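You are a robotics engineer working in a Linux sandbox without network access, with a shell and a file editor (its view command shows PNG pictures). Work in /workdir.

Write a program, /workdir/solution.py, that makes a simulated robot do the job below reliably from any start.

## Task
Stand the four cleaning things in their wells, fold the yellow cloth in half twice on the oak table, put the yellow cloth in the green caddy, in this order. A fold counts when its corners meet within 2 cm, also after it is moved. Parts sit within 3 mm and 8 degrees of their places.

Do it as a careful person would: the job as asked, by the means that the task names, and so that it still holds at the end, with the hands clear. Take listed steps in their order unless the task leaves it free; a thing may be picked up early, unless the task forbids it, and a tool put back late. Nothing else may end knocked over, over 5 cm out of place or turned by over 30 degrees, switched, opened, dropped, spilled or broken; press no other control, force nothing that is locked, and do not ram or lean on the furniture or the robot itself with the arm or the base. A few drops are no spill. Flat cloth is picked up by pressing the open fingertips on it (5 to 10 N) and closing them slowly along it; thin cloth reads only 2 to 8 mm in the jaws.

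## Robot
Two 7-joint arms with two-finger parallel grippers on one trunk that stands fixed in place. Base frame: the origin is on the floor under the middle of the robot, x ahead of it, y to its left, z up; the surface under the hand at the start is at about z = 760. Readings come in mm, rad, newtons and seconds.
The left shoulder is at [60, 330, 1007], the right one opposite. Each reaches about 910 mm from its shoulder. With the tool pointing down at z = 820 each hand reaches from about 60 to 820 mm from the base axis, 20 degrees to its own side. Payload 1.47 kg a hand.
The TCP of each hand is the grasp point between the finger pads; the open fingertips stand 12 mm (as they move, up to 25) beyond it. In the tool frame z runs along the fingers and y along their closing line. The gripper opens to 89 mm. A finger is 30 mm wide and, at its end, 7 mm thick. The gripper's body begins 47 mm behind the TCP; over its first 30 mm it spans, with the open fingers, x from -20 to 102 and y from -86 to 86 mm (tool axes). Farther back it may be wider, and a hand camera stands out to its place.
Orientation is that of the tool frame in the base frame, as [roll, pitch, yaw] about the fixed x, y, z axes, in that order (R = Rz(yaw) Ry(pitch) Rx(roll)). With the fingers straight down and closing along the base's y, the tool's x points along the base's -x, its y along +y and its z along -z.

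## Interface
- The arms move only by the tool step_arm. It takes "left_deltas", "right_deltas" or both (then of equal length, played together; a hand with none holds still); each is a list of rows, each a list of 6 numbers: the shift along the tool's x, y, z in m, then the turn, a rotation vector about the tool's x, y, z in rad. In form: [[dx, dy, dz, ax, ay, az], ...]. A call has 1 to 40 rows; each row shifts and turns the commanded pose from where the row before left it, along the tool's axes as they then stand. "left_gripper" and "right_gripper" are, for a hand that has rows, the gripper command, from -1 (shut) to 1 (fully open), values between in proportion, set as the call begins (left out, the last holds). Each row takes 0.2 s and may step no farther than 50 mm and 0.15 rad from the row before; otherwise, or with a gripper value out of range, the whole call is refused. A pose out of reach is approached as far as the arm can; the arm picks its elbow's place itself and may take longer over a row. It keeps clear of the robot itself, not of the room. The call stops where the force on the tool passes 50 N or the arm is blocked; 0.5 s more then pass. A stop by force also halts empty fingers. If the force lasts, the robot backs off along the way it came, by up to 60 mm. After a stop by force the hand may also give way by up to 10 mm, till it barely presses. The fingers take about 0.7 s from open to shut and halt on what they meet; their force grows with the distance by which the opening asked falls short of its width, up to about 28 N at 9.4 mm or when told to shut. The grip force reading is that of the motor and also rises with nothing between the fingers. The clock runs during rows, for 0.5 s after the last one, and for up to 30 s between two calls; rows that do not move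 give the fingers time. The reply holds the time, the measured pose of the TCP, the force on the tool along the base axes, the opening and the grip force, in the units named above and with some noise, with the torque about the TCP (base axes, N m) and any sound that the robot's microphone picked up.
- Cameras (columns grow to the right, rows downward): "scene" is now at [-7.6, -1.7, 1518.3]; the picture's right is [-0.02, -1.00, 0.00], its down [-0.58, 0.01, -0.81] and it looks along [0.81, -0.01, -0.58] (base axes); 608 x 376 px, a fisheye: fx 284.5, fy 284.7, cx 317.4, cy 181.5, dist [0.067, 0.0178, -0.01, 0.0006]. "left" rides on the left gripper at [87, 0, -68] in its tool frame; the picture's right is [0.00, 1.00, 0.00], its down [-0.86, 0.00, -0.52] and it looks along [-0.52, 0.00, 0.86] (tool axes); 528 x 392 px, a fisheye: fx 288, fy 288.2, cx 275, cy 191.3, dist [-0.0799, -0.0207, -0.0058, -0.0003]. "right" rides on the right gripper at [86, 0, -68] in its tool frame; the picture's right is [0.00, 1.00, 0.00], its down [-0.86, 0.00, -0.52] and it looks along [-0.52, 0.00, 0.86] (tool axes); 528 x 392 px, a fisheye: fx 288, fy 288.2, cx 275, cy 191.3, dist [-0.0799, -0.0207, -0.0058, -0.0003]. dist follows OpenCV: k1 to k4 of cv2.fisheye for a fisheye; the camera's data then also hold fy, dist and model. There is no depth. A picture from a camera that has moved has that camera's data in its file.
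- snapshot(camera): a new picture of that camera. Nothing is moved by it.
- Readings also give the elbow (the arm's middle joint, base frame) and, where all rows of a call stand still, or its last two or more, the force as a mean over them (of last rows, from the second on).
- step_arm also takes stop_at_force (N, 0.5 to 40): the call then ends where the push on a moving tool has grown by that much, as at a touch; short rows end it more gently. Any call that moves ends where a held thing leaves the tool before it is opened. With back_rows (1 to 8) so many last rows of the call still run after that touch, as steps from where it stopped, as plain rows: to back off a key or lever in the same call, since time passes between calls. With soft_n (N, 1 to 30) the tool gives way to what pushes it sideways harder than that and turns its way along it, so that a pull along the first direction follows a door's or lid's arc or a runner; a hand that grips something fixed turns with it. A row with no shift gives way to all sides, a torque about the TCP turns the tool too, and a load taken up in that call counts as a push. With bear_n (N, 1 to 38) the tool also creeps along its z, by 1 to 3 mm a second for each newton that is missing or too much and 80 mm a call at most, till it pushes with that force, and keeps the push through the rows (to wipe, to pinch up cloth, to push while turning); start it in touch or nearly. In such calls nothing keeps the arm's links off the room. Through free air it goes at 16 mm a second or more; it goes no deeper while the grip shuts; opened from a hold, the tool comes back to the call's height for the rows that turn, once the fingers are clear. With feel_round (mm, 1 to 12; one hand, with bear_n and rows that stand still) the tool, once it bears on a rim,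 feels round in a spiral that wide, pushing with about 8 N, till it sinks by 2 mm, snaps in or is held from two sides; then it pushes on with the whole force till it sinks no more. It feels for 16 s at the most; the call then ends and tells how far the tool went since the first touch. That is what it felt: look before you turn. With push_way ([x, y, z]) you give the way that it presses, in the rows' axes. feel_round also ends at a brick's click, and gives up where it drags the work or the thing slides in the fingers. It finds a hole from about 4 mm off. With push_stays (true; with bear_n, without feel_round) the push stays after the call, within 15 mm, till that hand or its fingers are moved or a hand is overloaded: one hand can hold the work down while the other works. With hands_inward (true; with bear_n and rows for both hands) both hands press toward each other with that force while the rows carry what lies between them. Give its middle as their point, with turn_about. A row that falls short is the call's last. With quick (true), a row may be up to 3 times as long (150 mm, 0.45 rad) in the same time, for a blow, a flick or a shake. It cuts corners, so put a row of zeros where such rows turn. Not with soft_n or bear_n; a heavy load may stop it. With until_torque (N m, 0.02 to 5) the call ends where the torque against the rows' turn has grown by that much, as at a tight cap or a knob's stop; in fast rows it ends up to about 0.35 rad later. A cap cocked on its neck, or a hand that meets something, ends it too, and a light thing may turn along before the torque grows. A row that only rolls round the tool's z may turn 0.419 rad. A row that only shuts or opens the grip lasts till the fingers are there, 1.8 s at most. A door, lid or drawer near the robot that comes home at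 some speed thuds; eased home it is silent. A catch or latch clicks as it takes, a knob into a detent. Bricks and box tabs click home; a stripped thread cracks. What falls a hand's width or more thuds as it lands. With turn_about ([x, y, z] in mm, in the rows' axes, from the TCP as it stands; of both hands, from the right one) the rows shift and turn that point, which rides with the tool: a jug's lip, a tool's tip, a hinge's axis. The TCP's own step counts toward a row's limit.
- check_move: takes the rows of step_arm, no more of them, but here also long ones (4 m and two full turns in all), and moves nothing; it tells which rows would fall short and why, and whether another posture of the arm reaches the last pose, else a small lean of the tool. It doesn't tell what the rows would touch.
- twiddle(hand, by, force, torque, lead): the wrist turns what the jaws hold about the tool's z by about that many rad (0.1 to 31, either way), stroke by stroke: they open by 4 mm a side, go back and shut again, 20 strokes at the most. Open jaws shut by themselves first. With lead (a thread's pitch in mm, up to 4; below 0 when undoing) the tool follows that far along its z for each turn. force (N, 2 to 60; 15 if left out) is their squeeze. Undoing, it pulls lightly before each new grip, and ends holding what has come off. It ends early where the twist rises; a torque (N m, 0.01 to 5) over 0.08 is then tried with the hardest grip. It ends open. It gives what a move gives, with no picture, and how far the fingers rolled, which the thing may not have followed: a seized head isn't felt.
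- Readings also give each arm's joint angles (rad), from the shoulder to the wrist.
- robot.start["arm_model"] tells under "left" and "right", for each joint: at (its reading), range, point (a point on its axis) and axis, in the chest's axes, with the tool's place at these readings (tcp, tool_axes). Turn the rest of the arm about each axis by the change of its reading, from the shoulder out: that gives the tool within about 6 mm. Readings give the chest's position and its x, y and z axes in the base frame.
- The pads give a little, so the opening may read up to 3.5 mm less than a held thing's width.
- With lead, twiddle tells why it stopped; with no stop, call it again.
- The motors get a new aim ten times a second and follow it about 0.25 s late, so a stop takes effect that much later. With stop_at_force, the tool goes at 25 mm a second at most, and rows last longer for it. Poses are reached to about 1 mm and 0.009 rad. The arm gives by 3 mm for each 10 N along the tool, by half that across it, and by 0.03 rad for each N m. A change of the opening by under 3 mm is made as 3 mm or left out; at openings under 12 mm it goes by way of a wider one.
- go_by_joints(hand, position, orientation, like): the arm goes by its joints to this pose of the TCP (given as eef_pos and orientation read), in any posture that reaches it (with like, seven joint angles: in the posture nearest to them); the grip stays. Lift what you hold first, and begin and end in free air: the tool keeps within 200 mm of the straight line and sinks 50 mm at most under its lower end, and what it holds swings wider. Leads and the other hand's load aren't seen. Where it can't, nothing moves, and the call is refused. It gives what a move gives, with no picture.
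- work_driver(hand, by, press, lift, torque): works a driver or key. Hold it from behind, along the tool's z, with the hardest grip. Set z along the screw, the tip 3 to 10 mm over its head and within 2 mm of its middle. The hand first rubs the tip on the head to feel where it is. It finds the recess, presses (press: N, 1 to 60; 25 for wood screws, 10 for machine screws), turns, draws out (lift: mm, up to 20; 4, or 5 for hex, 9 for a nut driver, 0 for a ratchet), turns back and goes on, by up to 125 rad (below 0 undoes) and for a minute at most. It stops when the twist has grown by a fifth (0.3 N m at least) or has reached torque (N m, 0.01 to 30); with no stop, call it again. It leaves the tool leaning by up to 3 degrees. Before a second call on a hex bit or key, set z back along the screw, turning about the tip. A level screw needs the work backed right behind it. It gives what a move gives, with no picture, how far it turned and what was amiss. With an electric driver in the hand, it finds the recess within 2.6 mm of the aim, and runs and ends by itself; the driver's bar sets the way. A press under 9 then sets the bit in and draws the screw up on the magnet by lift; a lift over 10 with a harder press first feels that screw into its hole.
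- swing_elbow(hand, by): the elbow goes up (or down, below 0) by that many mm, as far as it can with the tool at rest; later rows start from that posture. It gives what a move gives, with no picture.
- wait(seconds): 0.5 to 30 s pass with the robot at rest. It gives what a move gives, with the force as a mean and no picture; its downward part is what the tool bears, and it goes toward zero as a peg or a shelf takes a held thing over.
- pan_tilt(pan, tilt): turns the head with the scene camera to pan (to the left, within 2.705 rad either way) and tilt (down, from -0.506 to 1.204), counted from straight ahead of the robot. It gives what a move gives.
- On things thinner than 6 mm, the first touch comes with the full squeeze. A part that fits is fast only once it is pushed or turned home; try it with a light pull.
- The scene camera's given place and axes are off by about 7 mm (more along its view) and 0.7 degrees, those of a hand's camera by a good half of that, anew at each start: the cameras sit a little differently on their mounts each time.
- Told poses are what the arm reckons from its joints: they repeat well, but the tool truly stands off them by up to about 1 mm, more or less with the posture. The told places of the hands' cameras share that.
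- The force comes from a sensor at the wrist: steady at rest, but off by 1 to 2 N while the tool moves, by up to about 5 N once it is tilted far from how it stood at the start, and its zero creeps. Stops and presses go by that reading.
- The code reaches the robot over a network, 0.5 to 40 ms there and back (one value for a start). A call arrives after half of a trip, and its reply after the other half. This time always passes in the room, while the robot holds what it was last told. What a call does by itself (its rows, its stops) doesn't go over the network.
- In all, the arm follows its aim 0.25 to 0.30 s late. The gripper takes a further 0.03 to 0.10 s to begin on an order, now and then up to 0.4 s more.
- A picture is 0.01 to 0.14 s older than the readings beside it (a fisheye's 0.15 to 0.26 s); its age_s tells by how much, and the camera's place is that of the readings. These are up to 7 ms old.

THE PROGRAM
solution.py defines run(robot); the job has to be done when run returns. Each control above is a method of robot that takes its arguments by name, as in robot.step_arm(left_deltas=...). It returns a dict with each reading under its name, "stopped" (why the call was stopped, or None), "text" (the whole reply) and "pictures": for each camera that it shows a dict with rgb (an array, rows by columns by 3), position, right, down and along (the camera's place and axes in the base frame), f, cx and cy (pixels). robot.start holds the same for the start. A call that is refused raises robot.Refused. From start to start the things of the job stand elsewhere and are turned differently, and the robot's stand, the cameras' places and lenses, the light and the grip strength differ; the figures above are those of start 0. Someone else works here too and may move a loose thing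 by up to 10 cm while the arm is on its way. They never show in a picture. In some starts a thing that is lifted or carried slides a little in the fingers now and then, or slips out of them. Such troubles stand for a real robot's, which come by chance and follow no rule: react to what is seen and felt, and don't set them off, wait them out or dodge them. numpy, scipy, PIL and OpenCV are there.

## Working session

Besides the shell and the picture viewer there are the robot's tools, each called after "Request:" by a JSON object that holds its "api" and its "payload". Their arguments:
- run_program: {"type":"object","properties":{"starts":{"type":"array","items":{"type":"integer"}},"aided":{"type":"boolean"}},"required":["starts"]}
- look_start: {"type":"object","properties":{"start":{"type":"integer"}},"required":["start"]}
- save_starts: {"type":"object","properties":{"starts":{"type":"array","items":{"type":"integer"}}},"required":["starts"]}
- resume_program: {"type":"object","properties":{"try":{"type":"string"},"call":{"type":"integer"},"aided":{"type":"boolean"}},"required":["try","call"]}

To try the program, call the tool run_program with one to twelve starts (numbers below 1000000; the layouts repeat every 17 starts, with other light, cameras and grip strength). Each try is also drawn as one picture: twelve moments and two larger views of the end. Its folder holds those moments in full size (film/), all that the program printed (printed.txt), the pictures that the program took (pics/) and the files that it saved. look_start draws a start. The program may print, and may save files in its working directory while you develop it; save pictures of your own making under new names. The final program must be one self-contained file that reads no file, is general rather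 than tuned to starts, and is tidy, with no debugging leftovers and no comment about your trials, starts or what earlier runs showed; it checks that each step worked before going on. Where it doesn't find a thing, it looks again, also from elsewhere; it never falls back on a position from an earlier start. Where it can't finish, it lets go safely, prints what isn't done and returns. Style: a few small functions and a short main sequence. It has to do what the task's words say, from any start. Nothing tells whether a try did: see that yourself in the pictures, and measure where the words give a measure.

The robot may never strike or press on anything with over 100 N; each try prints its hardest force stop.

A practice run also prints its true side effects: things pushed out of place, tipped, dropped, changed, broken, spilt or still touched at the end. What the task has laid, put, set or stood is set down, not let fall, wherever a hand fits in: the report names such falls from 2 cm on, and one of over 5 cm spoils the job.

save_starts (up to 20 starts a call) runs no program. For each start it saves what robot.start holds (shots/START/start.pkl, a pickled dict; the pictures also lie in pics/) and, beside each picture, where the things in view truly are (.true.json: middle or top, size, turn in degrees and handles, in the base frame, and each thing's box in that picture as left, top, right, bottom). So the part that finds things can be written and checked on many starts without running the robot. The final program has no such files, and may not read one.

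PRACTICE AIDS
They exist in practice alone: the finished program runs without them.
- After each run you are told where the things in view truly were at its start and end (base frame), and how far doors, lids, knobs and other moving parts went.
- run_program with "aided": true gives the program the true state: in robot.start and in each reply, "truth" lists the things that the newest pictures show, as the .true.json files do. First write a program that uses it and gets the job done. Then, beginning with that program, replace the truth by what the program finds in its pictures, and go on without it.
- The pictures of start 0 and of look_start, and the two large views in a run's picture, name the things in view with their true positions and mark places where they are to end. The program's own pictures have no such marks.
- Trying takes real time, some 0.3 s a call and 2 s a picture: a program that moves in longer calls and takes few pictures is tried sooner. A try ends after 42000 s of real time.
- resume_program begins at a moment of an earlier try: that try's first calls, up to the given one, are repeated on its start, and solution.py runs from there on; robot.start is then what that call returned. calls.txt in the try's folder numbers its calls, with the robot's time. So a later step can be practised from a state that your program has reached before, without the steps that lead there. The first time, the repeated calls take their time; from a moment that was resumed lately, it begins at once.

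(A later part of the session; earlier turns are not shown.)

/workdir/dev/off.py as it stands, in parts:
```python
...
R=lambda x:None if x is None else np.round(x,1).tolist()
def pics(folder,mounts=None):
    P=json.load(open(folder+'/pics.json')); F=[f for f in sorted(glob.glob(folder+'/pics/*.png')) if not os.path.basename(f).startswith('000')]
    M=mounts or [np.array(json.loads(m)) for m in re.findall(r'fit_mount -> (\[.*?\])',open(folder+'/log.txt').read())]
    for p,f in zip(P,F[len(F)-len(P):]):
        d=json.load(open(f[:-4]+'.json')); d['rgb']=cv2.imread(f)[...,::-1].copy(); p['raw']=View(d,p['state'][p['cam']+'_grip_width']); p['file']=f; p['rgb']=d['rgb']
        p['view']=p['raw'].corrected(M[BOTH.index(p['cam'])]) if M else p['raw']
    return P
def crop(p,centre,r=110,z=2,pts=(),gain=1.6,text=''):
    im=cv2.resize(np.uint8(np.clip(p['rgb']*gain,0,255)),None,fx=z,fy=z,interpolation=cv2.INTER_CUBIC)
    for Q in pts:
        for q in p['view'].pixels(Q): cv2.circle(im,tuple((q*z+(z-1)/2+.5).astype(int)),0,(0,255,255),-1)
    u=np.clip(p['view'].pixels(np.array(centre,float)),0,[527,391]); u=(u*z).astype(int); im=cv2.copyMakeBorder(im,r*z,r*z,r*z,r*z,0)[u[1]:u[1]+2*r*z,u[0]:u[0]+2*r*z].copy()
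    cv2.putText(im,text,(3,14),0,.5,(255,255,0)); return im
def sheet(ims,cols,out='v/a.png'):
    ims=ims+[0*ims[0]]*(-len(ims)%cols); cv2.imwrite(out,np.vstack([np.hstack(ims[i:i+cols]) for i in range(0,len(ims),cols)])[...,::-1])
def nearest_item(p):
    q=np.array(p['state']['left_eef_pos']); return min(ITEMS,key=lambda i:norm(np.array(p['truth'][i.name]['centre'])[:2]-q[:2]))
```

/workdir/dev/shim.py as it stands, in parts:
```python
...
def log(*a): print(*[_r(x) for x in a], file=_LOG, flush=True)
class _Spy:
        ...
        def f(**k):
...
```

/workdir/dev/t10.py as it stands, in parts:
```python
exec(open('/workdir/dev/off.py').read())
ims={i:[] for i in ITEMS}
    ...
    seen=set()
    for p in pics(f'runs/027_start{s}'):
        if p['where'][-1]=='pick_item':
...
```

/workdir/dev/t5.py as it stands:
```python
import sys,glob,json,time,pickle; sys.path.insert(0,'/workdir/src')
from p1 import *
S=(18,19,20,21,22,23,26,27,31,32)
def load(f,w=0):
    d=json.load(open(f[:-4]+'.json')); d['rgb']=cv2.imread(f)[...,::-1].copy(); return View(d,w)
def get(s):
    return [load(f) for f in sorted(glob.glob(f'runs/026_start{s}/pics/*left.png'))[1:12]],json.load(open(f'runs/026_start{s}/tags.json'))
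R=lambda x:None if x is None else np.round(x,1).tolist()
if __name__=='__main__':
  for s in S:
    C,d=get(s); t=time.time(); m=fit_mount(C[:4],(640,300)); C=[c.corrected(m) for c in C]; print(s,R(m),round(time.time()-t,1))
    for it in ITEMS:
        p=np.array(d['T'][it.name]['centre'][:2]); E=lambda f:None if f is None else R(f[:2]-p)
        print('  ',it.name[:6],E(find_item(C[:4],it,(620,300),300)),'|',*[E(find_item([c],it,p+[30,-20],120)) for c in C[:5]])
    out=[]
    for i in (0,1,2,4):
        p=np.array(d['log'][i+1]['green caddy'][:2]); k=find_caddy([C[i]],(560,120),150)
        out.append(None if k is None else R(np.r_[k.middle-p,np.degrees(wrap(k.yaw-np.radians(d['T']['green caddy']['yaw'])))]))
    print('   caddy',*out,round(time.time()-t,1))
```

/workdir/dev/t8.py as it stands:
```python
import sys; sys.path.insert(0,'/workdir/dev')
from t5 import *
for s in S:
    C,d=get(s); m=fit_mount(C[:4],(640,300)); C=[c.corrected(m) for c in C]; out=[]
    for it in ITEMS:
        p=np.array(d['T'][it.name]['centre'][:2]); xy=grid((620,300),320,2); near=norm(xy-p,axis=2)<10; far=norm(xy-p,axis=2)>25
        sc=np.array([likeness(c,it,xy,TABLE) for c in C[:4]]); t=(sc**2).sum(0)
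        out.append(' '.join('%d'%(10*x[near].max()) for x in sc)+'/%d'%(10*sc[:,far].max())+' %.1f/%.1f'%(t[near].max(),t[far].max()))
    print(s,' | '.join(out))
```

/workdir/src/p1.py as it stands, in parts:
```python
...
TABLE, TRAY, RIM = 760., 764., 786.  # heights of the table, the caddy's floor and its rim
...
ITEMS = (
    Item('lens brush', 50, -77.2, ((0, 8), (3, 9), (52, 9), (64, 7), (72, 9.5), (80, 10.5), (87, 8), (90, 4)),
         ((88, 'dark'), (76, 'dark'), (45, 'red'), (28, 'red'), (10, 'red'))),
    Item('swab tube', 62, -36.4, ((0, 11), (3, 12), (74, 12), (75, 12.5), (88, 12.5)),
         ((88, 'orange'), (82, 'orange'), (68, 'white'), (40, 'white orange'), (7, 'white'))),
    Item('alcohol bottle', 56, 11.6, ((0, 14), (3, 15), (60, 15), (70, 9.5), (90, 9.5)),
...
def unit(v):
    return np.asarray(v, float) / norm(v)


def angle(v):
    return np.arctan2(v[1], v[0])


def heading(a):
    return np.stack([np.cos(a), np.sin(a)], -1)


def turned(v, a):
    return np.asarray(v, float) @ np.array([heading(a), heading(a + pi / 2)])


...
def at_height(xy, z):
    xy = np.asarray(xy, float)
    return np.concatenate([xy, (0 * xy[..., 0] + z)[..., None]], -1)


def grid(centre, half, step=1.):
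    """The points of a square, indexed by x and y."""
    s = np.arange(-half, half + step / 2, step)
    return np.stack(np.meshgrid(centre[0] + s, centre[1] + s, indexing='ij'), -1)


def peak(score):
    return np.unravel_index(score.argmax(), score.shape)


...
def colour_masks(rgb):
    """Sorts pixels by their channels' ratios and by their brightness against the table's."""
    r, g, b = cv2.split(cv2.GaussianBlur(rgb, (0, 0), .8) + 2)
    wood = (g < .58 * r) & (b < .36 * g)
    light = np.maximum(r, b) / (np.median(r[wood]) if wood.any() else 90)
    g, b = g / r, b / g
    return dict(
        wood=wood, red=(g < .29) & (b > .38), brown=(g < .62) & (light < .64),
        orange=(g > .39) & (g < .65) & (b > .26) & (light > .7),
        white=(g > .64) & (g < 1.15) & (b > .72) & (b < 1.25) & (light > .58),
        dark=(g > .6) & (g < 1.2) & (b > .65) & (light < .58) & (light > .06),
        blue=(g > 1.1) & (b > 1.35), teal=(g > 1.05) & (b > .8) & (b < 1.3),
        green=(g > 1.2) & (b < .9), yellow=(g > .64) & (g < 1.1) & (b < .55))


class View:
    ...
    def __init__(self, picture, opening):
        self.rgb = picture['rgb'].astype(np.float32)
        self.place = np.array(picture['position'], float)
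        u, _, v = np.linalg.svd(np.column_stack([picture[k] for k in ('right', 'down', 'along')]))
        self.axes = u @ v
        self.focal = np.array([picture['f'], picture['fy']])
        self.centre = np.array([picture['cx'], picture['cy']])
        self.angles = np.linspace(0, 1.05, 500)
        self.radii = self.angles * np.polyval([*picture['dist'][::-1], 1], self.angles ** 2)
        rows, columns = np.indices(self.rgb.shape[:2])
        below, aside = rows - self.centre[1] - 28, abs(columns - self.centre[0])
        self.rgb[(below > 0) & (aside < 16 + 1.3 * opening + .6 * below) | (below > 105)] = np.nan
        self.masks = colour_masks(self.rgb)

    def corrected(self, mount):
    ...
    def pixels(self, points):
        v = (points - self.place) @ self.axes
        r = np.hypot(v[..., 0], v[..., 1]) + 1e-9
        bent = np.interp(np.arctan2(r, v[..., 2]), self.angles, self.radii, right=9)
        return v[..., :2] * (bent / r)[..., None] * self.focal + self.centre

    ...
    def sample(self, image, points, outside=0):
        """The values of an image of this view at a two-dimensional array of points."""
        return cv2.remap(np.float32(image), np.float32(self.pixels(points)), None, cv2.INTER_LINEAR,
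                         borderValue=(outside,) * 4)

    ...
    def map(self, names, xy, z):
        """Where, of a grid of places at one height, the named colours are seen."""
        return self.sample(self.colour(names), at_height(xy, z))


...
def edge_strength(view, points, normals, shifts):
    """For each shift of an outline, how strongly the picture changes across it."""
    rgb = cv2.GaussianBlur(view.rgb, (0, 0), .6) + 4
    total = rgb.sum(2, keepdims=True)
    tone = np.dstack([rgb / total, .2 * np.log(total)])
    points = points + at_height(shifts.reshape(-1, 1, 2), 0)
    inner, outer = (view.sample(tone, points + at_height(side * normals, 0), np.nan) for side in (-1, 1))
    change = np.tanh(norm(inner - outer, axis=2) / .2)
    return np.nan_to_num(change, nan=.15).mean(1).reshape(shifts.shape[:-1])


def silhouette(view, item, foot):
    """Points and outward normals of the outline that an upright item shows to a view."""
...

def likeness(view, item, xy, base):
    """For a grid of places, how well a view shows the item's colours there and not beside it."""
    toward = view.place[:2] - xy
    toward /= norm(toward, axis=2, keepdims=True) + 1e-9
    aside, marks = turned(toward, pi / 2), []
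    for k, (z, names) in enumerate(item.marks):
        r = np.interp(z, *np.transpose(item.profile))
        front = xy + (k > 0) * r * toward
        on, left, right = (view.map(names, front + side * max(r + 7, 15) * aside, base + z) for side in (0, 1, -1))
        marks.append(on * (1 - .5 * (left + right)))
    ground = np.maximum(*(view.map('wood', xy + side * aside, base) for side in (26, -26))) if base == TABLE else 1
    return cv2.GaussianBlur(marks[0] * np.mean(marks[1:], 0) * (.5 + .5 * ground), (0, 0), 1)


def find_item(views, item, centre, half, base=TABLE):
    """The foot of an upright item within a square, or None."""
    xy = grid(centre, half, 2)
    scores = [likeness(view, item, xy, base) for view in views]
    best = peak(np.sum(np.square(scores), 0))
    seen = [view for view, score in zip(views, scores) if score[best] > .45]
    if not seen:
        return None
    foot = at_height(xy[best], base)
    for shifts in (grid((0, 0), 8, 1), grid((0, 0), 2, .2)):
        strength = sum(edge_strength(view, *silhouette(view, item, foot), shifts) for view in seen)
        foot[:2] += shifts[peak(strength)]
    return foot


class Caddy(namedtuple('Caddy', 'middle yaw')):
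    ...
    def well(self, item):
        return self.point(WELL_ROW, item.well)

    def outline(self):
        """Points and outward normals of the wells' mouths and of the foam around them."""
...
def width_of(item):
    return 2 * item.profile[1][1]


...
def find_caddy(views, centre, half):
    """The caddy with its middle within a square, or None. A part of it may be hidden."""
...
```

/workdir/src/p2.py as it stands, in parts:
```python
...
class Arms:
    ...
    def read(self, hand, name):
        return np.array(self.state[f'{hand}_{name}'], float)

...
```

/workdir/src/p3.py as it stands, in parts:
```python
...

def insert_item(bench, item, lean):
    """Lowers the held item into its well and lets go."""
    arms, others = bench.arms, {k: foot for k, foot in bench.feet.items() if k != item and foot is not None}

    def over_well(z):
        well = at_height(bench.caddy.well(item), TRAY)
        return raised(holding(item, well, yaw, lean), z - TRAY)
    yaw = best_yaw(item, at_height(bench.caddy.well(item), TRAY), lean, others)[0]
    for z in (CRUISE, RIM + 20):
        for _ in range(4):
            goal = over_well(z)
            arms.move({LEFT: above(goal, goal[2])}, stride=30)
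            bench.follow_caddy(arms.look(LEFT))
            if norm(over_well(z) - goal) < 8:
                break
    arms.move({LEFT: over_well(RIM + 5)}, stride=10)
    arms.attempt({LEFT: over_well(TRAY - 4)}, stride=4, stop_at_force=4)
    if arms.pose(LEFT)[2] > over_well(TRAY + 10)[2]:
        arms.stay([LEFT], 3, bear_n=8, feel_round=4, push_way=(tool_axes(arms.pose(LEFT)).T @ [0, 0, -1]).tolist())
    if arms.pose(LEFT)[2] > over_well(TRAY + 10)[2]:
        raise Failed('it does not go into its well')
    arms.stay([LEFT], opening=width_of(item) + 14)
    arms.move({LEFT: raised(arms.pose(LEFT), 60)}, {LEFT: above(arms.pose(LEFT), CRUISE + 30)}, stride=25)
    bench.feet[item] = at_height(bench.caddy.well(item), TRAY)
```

View /workdir/v/a.png

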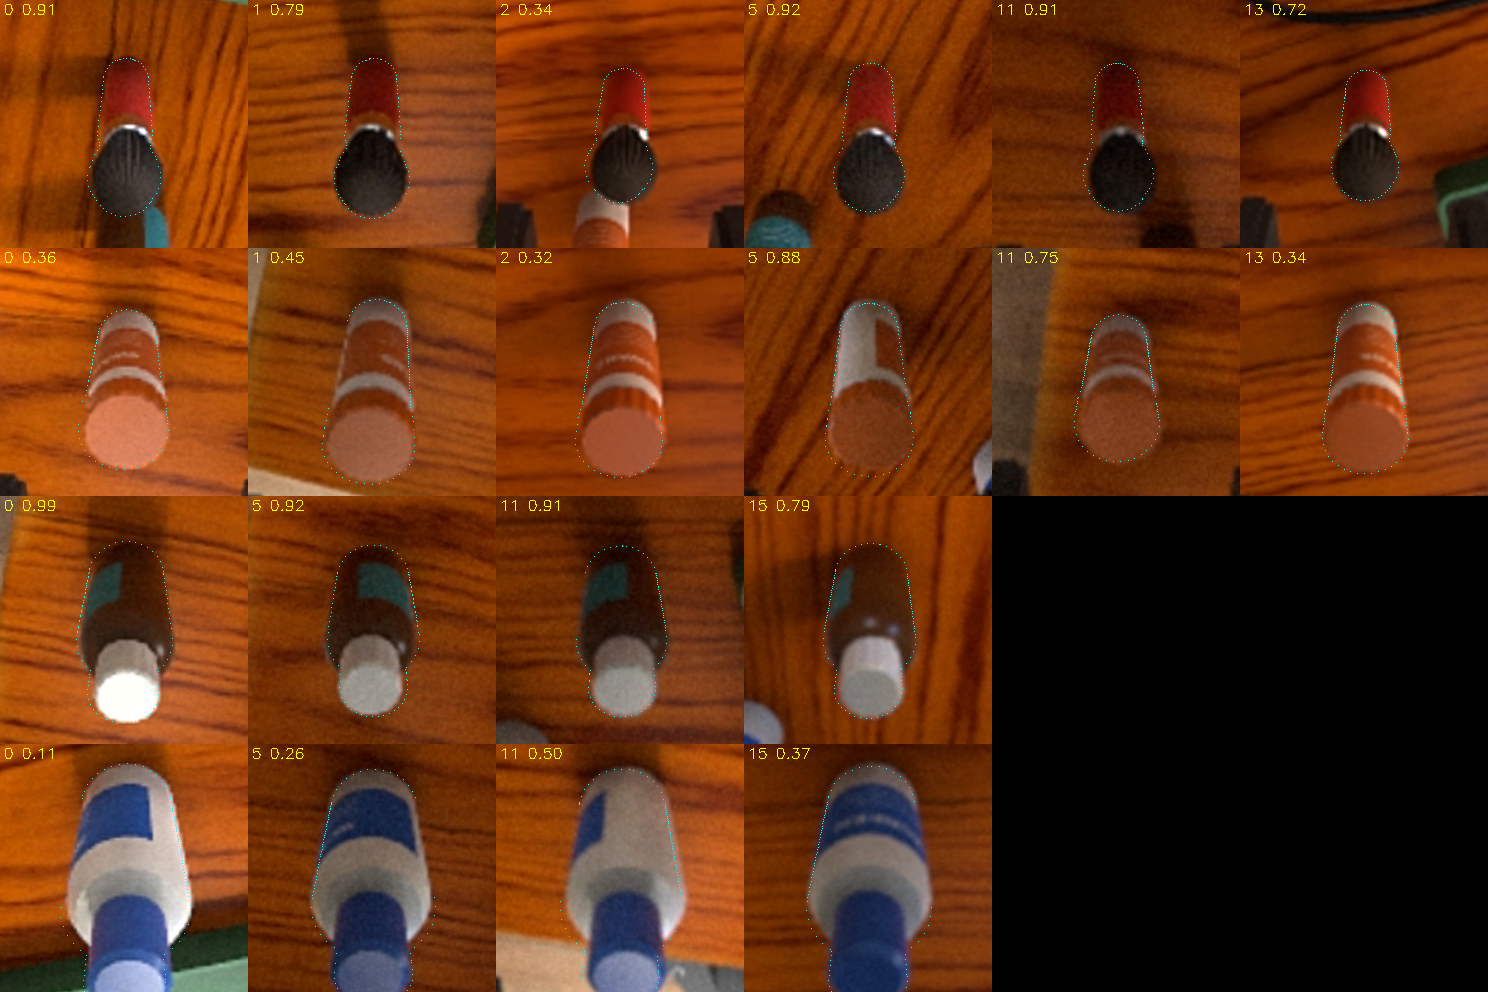

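```bash
cd /workdir && python - <<'E'
s=open('src/p1.py').read()
a=s.index("def likeness"); b=s.index("def find_item")
s=s[:a]+'''def likeness(view, item, xy, base):
    """For a grid of places, how well a view shows the item's colours there, set off from both sides."""
    toward = view.place[:2] - xy
    toward /= norm(toward, axis=2, keepdims=True) + 1e-9
    aside, marks = turned(toward, pi / 2), []
    for k, (z, names) in enumerate(item.marks):
        r = np.interp(z, *np.transpose(item.profile))
        front = xy + (k > 0) * r * toward
        on, *beside = (view.sample(view.tone, at_height(front + side * max(r + 7, 15) * aside, base + z))
                       for side in (0, 1, -1))
        contrast = np.nan_to_num(norm(beside - on, axis=3), nan=.1).min(0)
        marks.append(view.map(names, front, base + z) * (contrast / .14).clip(0, 1))
    ground = np.maximum(*(view.map('wood orange', xy + side * aside, base) for side in (26, -26)))
    return cv2.GaussianBlur(marks[0] ** .5 * np.mean(marks[1:], 0) ** 1.5 * (1 + np.maximum(ground, base > TABLE)) / 2, (0, 0), 1)


'''+s[b:]
s=s.replace('''    rgb = cv2.GaussianBlur(view.rgb, (0, 0), .6) + 4
    total = rgb.sum(2, keepdims=True)
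    tone = np.dstack([rgb / total, .2 * np.log(total)])
''','').replace("view.sample(tone,","view.sample(view.tone,")
s=s.replace('''        self.rgb[(below > 0) & (aside < 16 + 1.3 * opening + .6 * below) | (below > 105)] = np.nan
        self.masks = colour_masks(self.rgb)
''','''        fingers = (aside < 16 + 1.3 * opening + .6 * below) & ((aside > 1.1 * opening - 8) | (below > 70))
        self.rgb[(below > 0) & fingers | (below > 105)] = np.nan
        self.masks = colour_masks(self.rgb)
        smooth = cv2.GaussianBlur(self.rgb, (0, 0), .6) + 4
        self.tone = np.dstack([smooth / smooth.sum(2, keepdims=True), .2 * np.log(smooth.sum(2))])
''')
s=s.replace("orange=(g > .39) & (g < .65) & (b > .26) & (light > .7)","orange=(g > .35) & (g < .7) & (b > .2) & (light > .65)")
s=s.replace("white=(g > .64) & (g < 1.15) & (b > .72) & (b < 1.25) & (light > .58)","white=(g > .57) & (g < 1.15) & (b > .62) & (b < 1.25) & (light > .5)")
s=s.replace("red=(g < .29) & (b > .38)","red=(g < .3) & (b > .3)").replace("dark=(g > .6) & (g < 1.2) & (b > .65) & (light < .58)","dark=(g > .55) & (g < 1.2) & (b > .6) & (light < .62)")
s=s.replace("blue=(g > 1.1) & (b > 1.35)","blue=(g > .9) & (b > 1.25)")
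s=s.replace("(45, 'red'), (28, 'red')","(40, 'red'), (25, 'red')")
open('src/p1.py','w').write(s)
E
python dev/t8.py
cat > dev/t11.py <<'E'
exec(open('/workdir/dev/off.py').read())
ims={i:[] for i in ITEMS}
for s in (0,1,2,5,11,13,14,15):
    seen=set(); out=[]
    for p in pics(f'runs/027_start{s}'):
        if p['where'][-1]=='pick_item':
            it=nearest_item(p)
            if it in seen: continue
            seen.add(it); c=np.array(p['truth'][it.name]['centre']); xy=grid(c,120,2); L=likeness(p['view'],it,xy,TABLE); D=norm(xy-c[:2],axis=2); f=find_item([p['view']],it,c,120)
            out.append('%s %.2f/%.2f %s'%(it.name[:4],L[D<10].max(),L[D>25].max(),None if f is None else R(f[:2]-c[:2])))
    print(s,*out,sep=' | ')
E
python dev/t11.py
cat > dev/t12.py <<'E'
exec(open('/workdir/dev/off.py').read())
ims={i:[] for i in ITEMS}
for s in (0,2,5,11,14,15):
    for p in pics(f'runs/027_start{s}'):
        q=np.array(p['state']['left_eef_pos'])
        if p['where'][-1]=='insert_item' and q[2]<900:
            it=min(ITEMS,key=lambda i:abs(width_of(i)-p['state']['left_grip_width'])); v=p['view']; f=q-[0,0,it.grip]; k=find_caddy([v],p['truth']['green caddy']['centre'],40)
            sh=grid((0,0),4,.2); d=sh[peak(edge_strength(v,*silhouette(v,it,f),sh))]
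            ims[it].append(crop(p,f,55,2,[silhouette(v,it,f+[*d,0])[0][::2],k.outline()[0][::2]],2.2,'%d %s'%(s,R(d))))
sheet([x for i in ITEMS[:3] for x in (ims[i]+[0*ims[i][0]]*6)[:6]],6)
E
python dev/t12.py
```

```text
18 5 7 0 0/1 0.8/0.0 | 8 0 9 7/4 2.0/0.2 | 6 7 0 7/4 1.2/0.2 | 9 9 9 9/1 3.7/0.0
19 8 8 7 7/1 2.4/0.0 | 7 6 8 8/4 2.3/0.2 | 7 9 7 8/4 2.2/0.2 | 9 9 0 8/1 2.6/0.0
20 8 9 5 1/1 1.8/0.0 | 2 7 0 7/3 1.1/0.1 | 3 5 5 5/4 0.7/0.2 | 9 9 8 9/1 3.6/0.0
21 8 8 5 5/1 2.2/0.0 | 0 9 0 7/4 1.4/0.3 | 0 7 0 5/5 0.8/0.3 | 6 9 9 9/1 3.1/0.0
22 8 8 7 7/1 2.7/0.0 | 0 0 6 7/4 0.9/0.2 | 9 0 8 8/4 2.4/0.2 | 9 0 9 8/1 2.6/0.0
23 7 7 5 6/1 1.8/0.0 | 7 8 4 6/4 1.6/0.2 | 6 7 0 7/2 1.4/0.1 | 0 9 0 7/2 1.6/0.1
26 7 7 6 8/1 2.2/0.0 | 6 8 4 7/5 1.7/0.3 | 4 5 9 7/3 1.5/0.2 | 9 0 9 8/1 2.6/0.0
27 0 5 7 9/1 1.6/0.0 | 7 7 7 7/3 2.2/0.1 | 0 8 9 0/4 1.6/0.2 | 9 0 9 9/3 3.0/0.1
31 6 3 4 0/1 0.7/0.0 | 0 6 7 7/3 1.4/0.2 | 9 9 9 2/2 2.5/0.1 | 9 9 3 9/0 2.8/0.0
32 7 7 4 8/1 2.0/0.0 | 6 5 7 6/4 1.6/0.2 | 4 7 4 7/3 1.0/0.2 | 9 9 9 9/0 3.1/0.0
0 | lens 0.93/0.06 [-0.8, -0.6] | swab 0.54/0.34 [0.8, -0.8] | alco 0.99/0.03 [-0.4, -0.8] | scre 0.77/0.07 [0.8, -1.2]
1 | lens 0.94/0.03 [1.2, 0.4] | swab 0.56/0.09 [1.4, -0.2]
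2 | lens 0.88/0.07 [-0.6, -1.8] | swab 0.45/0.09 [1.4, -1.2]
5 | lens 0.82/0.03 [-1.0, 0.4] | swab 0.72/0.18 [-0.8, 2.4] | alco 0.88/0.05 [-0.6, 0.8] | scre 0.97/0.01 [0.8, 1.0]
11 | lens 0.97/0.06 [-0.8, -1.4] | swab 0.60/0.19 [0.4, -1.2] | alco 0.92/0.07 [-0.6, -0.4] | scre 0.82/0.01 [2.0, -1.2]
13 | lens 0.87/0.12 [-0.4, -0.4] | swab 0.34/0.08 None
14 | lens 0.94/0.10 [1.0, 0.8]
15 | lens 0.73/0.04 [0.0, 0.0] | swab 0.68/0.51 [1.8, -0.4] | alco 0.71/0.17 [-0.4, 0.4] | scre 0.99/0.03 [2.4, -0.2]
```

View /workdir/v/a.png

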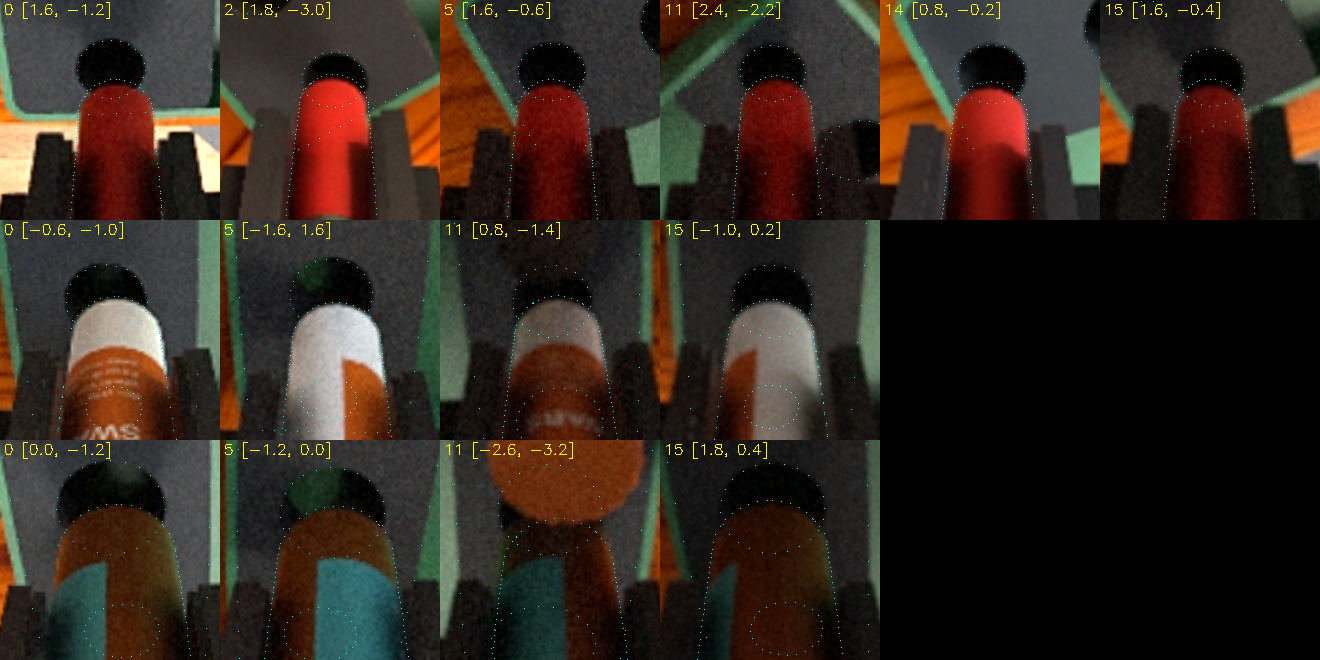

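```bash
cd /workdir && cat > dev/t13.py <<'E'
exec(open('/workdir/dev/off.py').read())
OK={0:'010',1:'0',2:'1',5:'011',11:'010',13:'0',14:'1',15:'010'}
def lin(view,points,normals,shifts):
    im=cv2.GaussianBlur(view.rgb,(0,0),.5); points=points+at_height(shifts.reshape(-1,1,2),0)
    a,b=(view.sample(im,points+at_height(s*.6*normals,0),np.nan) for s in(-1,1)); return np.nan_to_num(norm(a-b,axis=2)).mean(1).reshape(shifts.shape[:-1])
for n,it in enumerate(ITEMS[:3]):
  for s in OK:
    for p in pics(f'runs/027_start{s}'):
        q=np.array(p['state']['left_eef_pos'])
        if p['where'][-1]=='insert_item' and q[2]<900 and abs(width_of(it)-p['state']['left_grip_width'])<2:
            v=p['view']; f=q-[0,0,it.grip]; k=find_caddy([v],p['truth']['green caddy']['centre'],40); a=angle(v.place-f)
            sh=grid((0,0),4,.2); P,N=silhouette(v,it,f); m=P[:,2]<f[2]+25; P,N=P[m],N[m]; out=[]
            for fn in (edge_strength,lin):
                dr=np.arange(-1,1.3,.2); S=np.array([fn(v,P+at_height(d*N,0),N,sh) for d in dr]); i,j,l=peak(S); out+=[R(turned(sh[j,l],-a)),R(dr[i])]
            A=heading(np.linspace(0,2*pi,72)); S=np.array([lin(v,at_height(k.well(it)+(width_of(it)/2+.5+d)*A,RIM),A,sh) for d in dr]); i,j,l=peak(S)
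            print(it.name[:4],s,'RIM' if OK[s][n]=='1' else 'ok ',*out,'well',R(turned(sh[j,l],-a)),R(dr[i]),'truth',R(turned(np.array(p['truth'][it.name]['centre'])[:2]-q[:2],-a)),R(p['truth'][it.name]['centre'][2]-it.profile[-1][0]/2-f[2]),p['truth'][it.name]['tilt'],'yaw',R(np.degrees(a)))
E
python dev/t13.py
```

```text
lens 0 ok  [2.6, -1.0] -1.0 [0.0, -1.4] 0.2 well [0.4, 0.2] 0.2 truth [0.5, 0.5] 0.9 1 yaw -0.3
lens 1 ok  [2.1, 0.1] -1.0 [-0.2, -0.4] -0.0 well [0.3, 0.2] -0.0 truth [-0.2, -0.7] 1.2 0 yaw -31.7
lens 2 RIM [4.7, -0.6] -1.0 [3.0, -0.4] -1.0 well [-0.1, -0.7] -0.2 truth [0.1, 0.2] -1.8 0 yaw -50.1
lens 5 ok  [2.6, -0.3] -1.0 [0.5, -0.3] -0.2 well [0.2, -0.1] 0.2 truth [0.1, -0.1] 0.4 0 yaw -16.5
lens 11 ok  [4.5, -1.4] -1.0 [2.4, -1.3] -0.4 well [0.4, 0.1] 0.2 truth [0.1, -0.7] -1.2 0 yaw -19.4
lens 13 ok  [4.0, -0.4] -1.0 [2.0, -0.2] -0.8 well [-0.4, -0.0] 0.2 truth [-0.6, 0.6] -0.4 0 yaw -30.7
lens 14 RIM [1.7, 0.1] -1.0 [-0.5, 0.2] -0.2 well [0.0, 0.0] -0.0 truth [-0.8, -0.4] 0.2 0 yaw -24.2
lens 15 ok  [2.4, 1.1] -1.0 [1.1, 0.5] -1.0 well [0.4, 0.2] -0.0 truth [0.5, -0.1] 3.7 0 yaw -24.8
swab 0 RIM [0.6, -1.2] -1.0 [-0.4, -1.4] -0.6 well [0.2, 0.4] 0.2 truth [-0.6, 0.2] 1.3 0 yaw -0.5
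swab 5 RIM [-1.2, -1.2] -0.4 [-2.4, -1.3] -0.0 well [0.4, -0.1] 0.2 truth [-1.9, -0.1] 0.1 0 yaw -82.0
swab 11 RIM [0.2, -1.6] -0.2 [-0.8, -1.6] -0.0 well [-2.2, -0.0] 0.6 truth [-2.0, -0.4] -1.0 0 yaw 21.1
swab 15 RIM [0.8, -0.1] -1.0 [-1.0, 0.1] -0.4 well [0.4, 0.2] -0.0 truth [-2.6, 0.2] -1.5 0 yaw 3.8
alco 0 ok  [1.6, -1.0] -1.0 [0.8, -1.0] -0.8 well [-0.2, -0.0] 0.2 truth [-0.5, 0.2] -0.7 0 yaw -0.4
alco 5 RIM [1.2, -1.1] -1.0 [-0.9, -1.2] -0.0 well [-0.2, 0.0] 0.2 truth [-1.4, -0.3] -1.1 0 yaw -77.7
alco 11 ok  [-3.9, -1.6] 0.2 [-3.7, -1.3] -0.0 well [-1.0, -0.6] 0.8 truth [-0.7, 0.1] 0.4 1 yaw 26.2
alco 15 ok  [1.8, 0.5] -0.2 [0.8, 0.4] 0.2 well [-0.4, 0.2] 0.4 truth [0.2, -0.4] -0.3 0 yaw -2.5
```

```bash
cd /workdir && python - <<'E'
s=open('src/p1.py').read()
s=s.replace('''    inner, outer = (view.sample(view.tone, points + at_height(side * normals, 0), np.nan) for side in (-1, 1))
    change = np.tanh(norm(inner - outer, axis=2) / .2)
    return np.nan_to_num(change, nan=.15).mean(1).reshape(shifts.shape[:-1])''','''    inner, outer = (view.sample(view.rgb, points + at_height(side * normals, 0), np.nan) for side in (-.7, .7))
    change = np.sqrt(norm((inner - outer) * [.6, .8, 1.4], axis=2) + 4)
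    return np.nan_to_num(change, nan=3).mean(1).reshape(shifts.shape[:-1])''')
open('src/p1.py','w').write(s)
E
cat > dev/t14.py <<'E'
exec(open('/workdir/dev/off.py').read())
import pickle
acc={i:[] for i in ITEMS}
for s in (0,1,2,5,11,13,14,15):
    P=pics(f'runs/027_start{s}')
    for p in P:
        if p['cam']!='left' or p['where'][-1]=='insert_item': continue
        v=p['view']
        for it in ITEMS:
            if it.name not in p['truth']: continue
            c=np.array(p['truth'][it.name]['centre']); D=norm((v.place-c)[:2]); H=v.place[2]-c[2]
            if c[2]>it.profile[-1][0]/2+761 or D/H<.55 or np.hypot(D,H)>420 or norm(v.pixels(c)-v.centre)>170: continue
            f=find_item([v],it,c,12)
            if f is None: continue
            t=unit((v.place-f)[:2]); n=turned(t,pi/2); Z,U=np.mgrid[135:-25:-.25,-25:25:.25]
            im=v.sample(v.rgb,at_height(f[:2]+U[...,None]*n,760+Z),np.nan); g=norm(np.gradient(im,axis=1),axis=2); g/=np.nanmean(g)
            acc[it].append(g)
ims=[]
for it in ITEMS:
    g=np.nanmean(acc[it],0); print(it.name,len(acc[it])); g=(g+g[:,::-1])/2
    print([(z,round(25-.25*g[int((135-z)*4),:90].argmax()-.125,1)) for z in list(range(0,int(it.profile[-1][0])+6,4))])
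E
python dev/t14.py; python dev/t11.py
```

```text
lens brush 3
[(0, np.float64(7.9)), (4, np.float64(9.1)), (8, np.float64(8.9)), (12, np.float64(9.1)), (16, np.float64(8.9)), (20, np.float64(7.1)), (24, np.float64(9.6)), (28, np.float64(8.1)), (32, np.float64(10.1)), (36, np.float64(8.9)), (40, np.float64(8.6)), (44, np.float64(7.4)), (48, np.float64(6.9)), (52, np.float64(6.6)), (56, np.float64(7.1)), (60, np.float64(6.9)), (64, np.float64(7.6)), (68, np.float64(9.1)), (72, np.float64(9.9)), (76, np.float64(9.9)), (80, np.float64(10.4)), (84, np.float64(9.9)), (88, np.float64(9.1)), (92, np.float64(7.9))]
swab tube 10
[(0, np.float64(12.4)), (4, np.float64(12.1)), (8, np.float64(12.1)), (12, np.float64(12.4)), (16, np.float64(12.4)), (20, np.float64(12.4)), (24, np.float64(12.4)), (28, np.float64(11.6)), (32, np.float64(12.1)), (36, np.float64(11.9)), (40, np.float64(12.4)), (44, np.float64(11.9)), (48, np.float64(12.4)), (52, np.float64(12.4)), (56, np.float64(12.4)), (60, np.float64(12.1)), (64, np.float64(12.1)), (68, np.float64(12.6)), (72, np.float64(12.4)), (76, np.float64(12.1)), (80, np.float64(11.9)), (84, np.float64(12.4)), (88, np.float64(12.1)), (92, np.float64(11.6))]
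alcohol bottle 14
[(0, np.float64(14.4)), (4, np.float64(14.6)), (8, np.float64(14.1)), (12, np.float64(14.6)), (16, np.float64(15.1)), (20, np.float64(14.9)), (24, np.float64(14.9)), (28, np.float64(15.1)), (32, np.float64(15.1)), (36, np.float64(15.1)), (40, np.float64(15.4)), (44, np.float64(15.4)), (48, np.float64(15.4)), (52, np.float64(15.1)), (56, np.float64(15.1)), (60, np.float64(14.4)), (64, np.float64(7.4)), (68, np.float64(8.1)), (72, np.float64(8.9)), (76, np.float64(9.4)), (80, np.float64(9.4)), (84, np.float64(9.4)), (88, np.float64(9.1)), (92, np.float64(8.6))]
screen spray 6
[(0, np.float64(18.1)), (4, np.float64(18.1)), (8, np.float64(18.1)), (12, np.float64(18.4)), (16, np.float64(17.9)), (20, np.float64(17.9)), (24, np.float64(17.6)), (28, np.float64(18.1)), (32, np.float64(17.9)), (36, np.float64(18.6)), (40, np.float64(18.6)), (44, np.float64(17.6)), (48, np.float64(17.9)), (52, np.float64(17.9)), (56, np.float64(17.9)), (60, np.float64(18.1)), (64, np.float64(17.6)), (68, np.float64(17.9)), (72, np.float64(17.9)), (76, np.float64(17.9)), (80, np.float64(17.9)), (84, np.float64(17.4)), (88, np.float64(16.6)), (92, np.float64(15.1)), (96, np.float64(9.6)), (100, np.float64(9.1)), (104, np.float64(9.6)), (108, np.float64(9.9)), (112, np.float64(10.1)), (116, np.float64(9.1)), (120, np.float64(8.9))]
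0 | lens 0.93/0.06 [-0.8, -0.8] | swab 0.54/0.34 [0.4, -0.8] | alco 0.99/0.03 [0.4, -0.6] | scre 0.77/0.07 [0.6, -1.0]
1 | lens 0.94/0.03 [0.2, 0.2] | swab 0.56/0.09 [1.4, -0.4]
2 | lens 0.88/0.07 [-0.8, -1.6] | swab 0.45/0.09 [1.0, -1.4]
5 | lens 0.82/0.03 [-1.0, 0.8] | swab 0.72/0.18 [-0.6, 2.2] | alco 0.88/0.05 [0.2, 1.0] | scre 0.97/0.01 [0.2, 1.0]
11 | lens 0.97/0.06 [-0.6, -1.4] | swab 0.60/0.19 [0.4, -1.2] | alco 0.92/0.07 [0.0, -0.4] | scre 0.82/0.01 [1.4, -1.2]
13 | lens 0.87/0.12 [-0.6, -0.2] | swab 0.34/0.08 None
14 | lens 0.94/0.10 [0.6, 0.8]
15 | lens 0.73/0.04 [-0.4, 0.0] | swab 0.68/0.51 [1.4, -0.2] | alco 0.71/0.17 [-0.6, -0.2] | scre 0.99/0.03 [1.8, -0.2]
```

```bash
cd /workdir && cat > dev/t15.py <<'E'
exec(open('/workdir/dev/off.py').read())
run=sys.argv[1]; acc={i:[] for i in ITEMS}
for d in sorted(glob.glob(f'runs/{run}_start*')):
    seen=set()
    for p in pics(d):
        if p['where'][-1]!='pick_item': continue
        it=nearest_item(p); v=p['view']
        if it in seen: continue
        seen.add(it); c=np.array(p['truth'][it.name]['centre']); f=find_item([v],it,c,12)
        if f is None: continue
        t=unit((v.place-f)[:2]); P,N=silhouette(v,it,f); e=(f-c)[:2]@t; o=[e]
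        for m,ax in((N@t>.75,1),(N@t<-.75,-1)):
            m&=(P[:,2]<768) if ax>0 else (P[:,2]>755+it.profile[-1][0]-8)
            k=np.arange(-3,3,.1); S=edge_strength(v,P[m],N[m],k[:,None,None]*t); o.append(e+k[S.argmax()])
        acc[it].append(o)
for it in ITEMS: a=np.array(acc[it]); print(it.name,len(a),'fit/foot/top toward camera: median',R(np.median(a,0)),'sd',R(a.std(0)))
E
python dev/t15.py 027
```

```text
lens brush 8 fit/foot/top toward camera: median [-0.4, 1.1, -0.4] sd [0.6, 0.9, 0.8]
swab tube 6 fit/foot/top toward camera: median [1.2, 1.0, 0.9] sd [0.7, 0.8, 0.9]
alcohol bottle 4 fit/foot/top toward camera: median [0.2, -0.4, 0.3] sd [0.2, 0.2, 0.2]
screen spray 4 fit/foot/top toward camera: median [1.0, 0.5, 1.0] sd [0.5, 0.7, 0.2]
```

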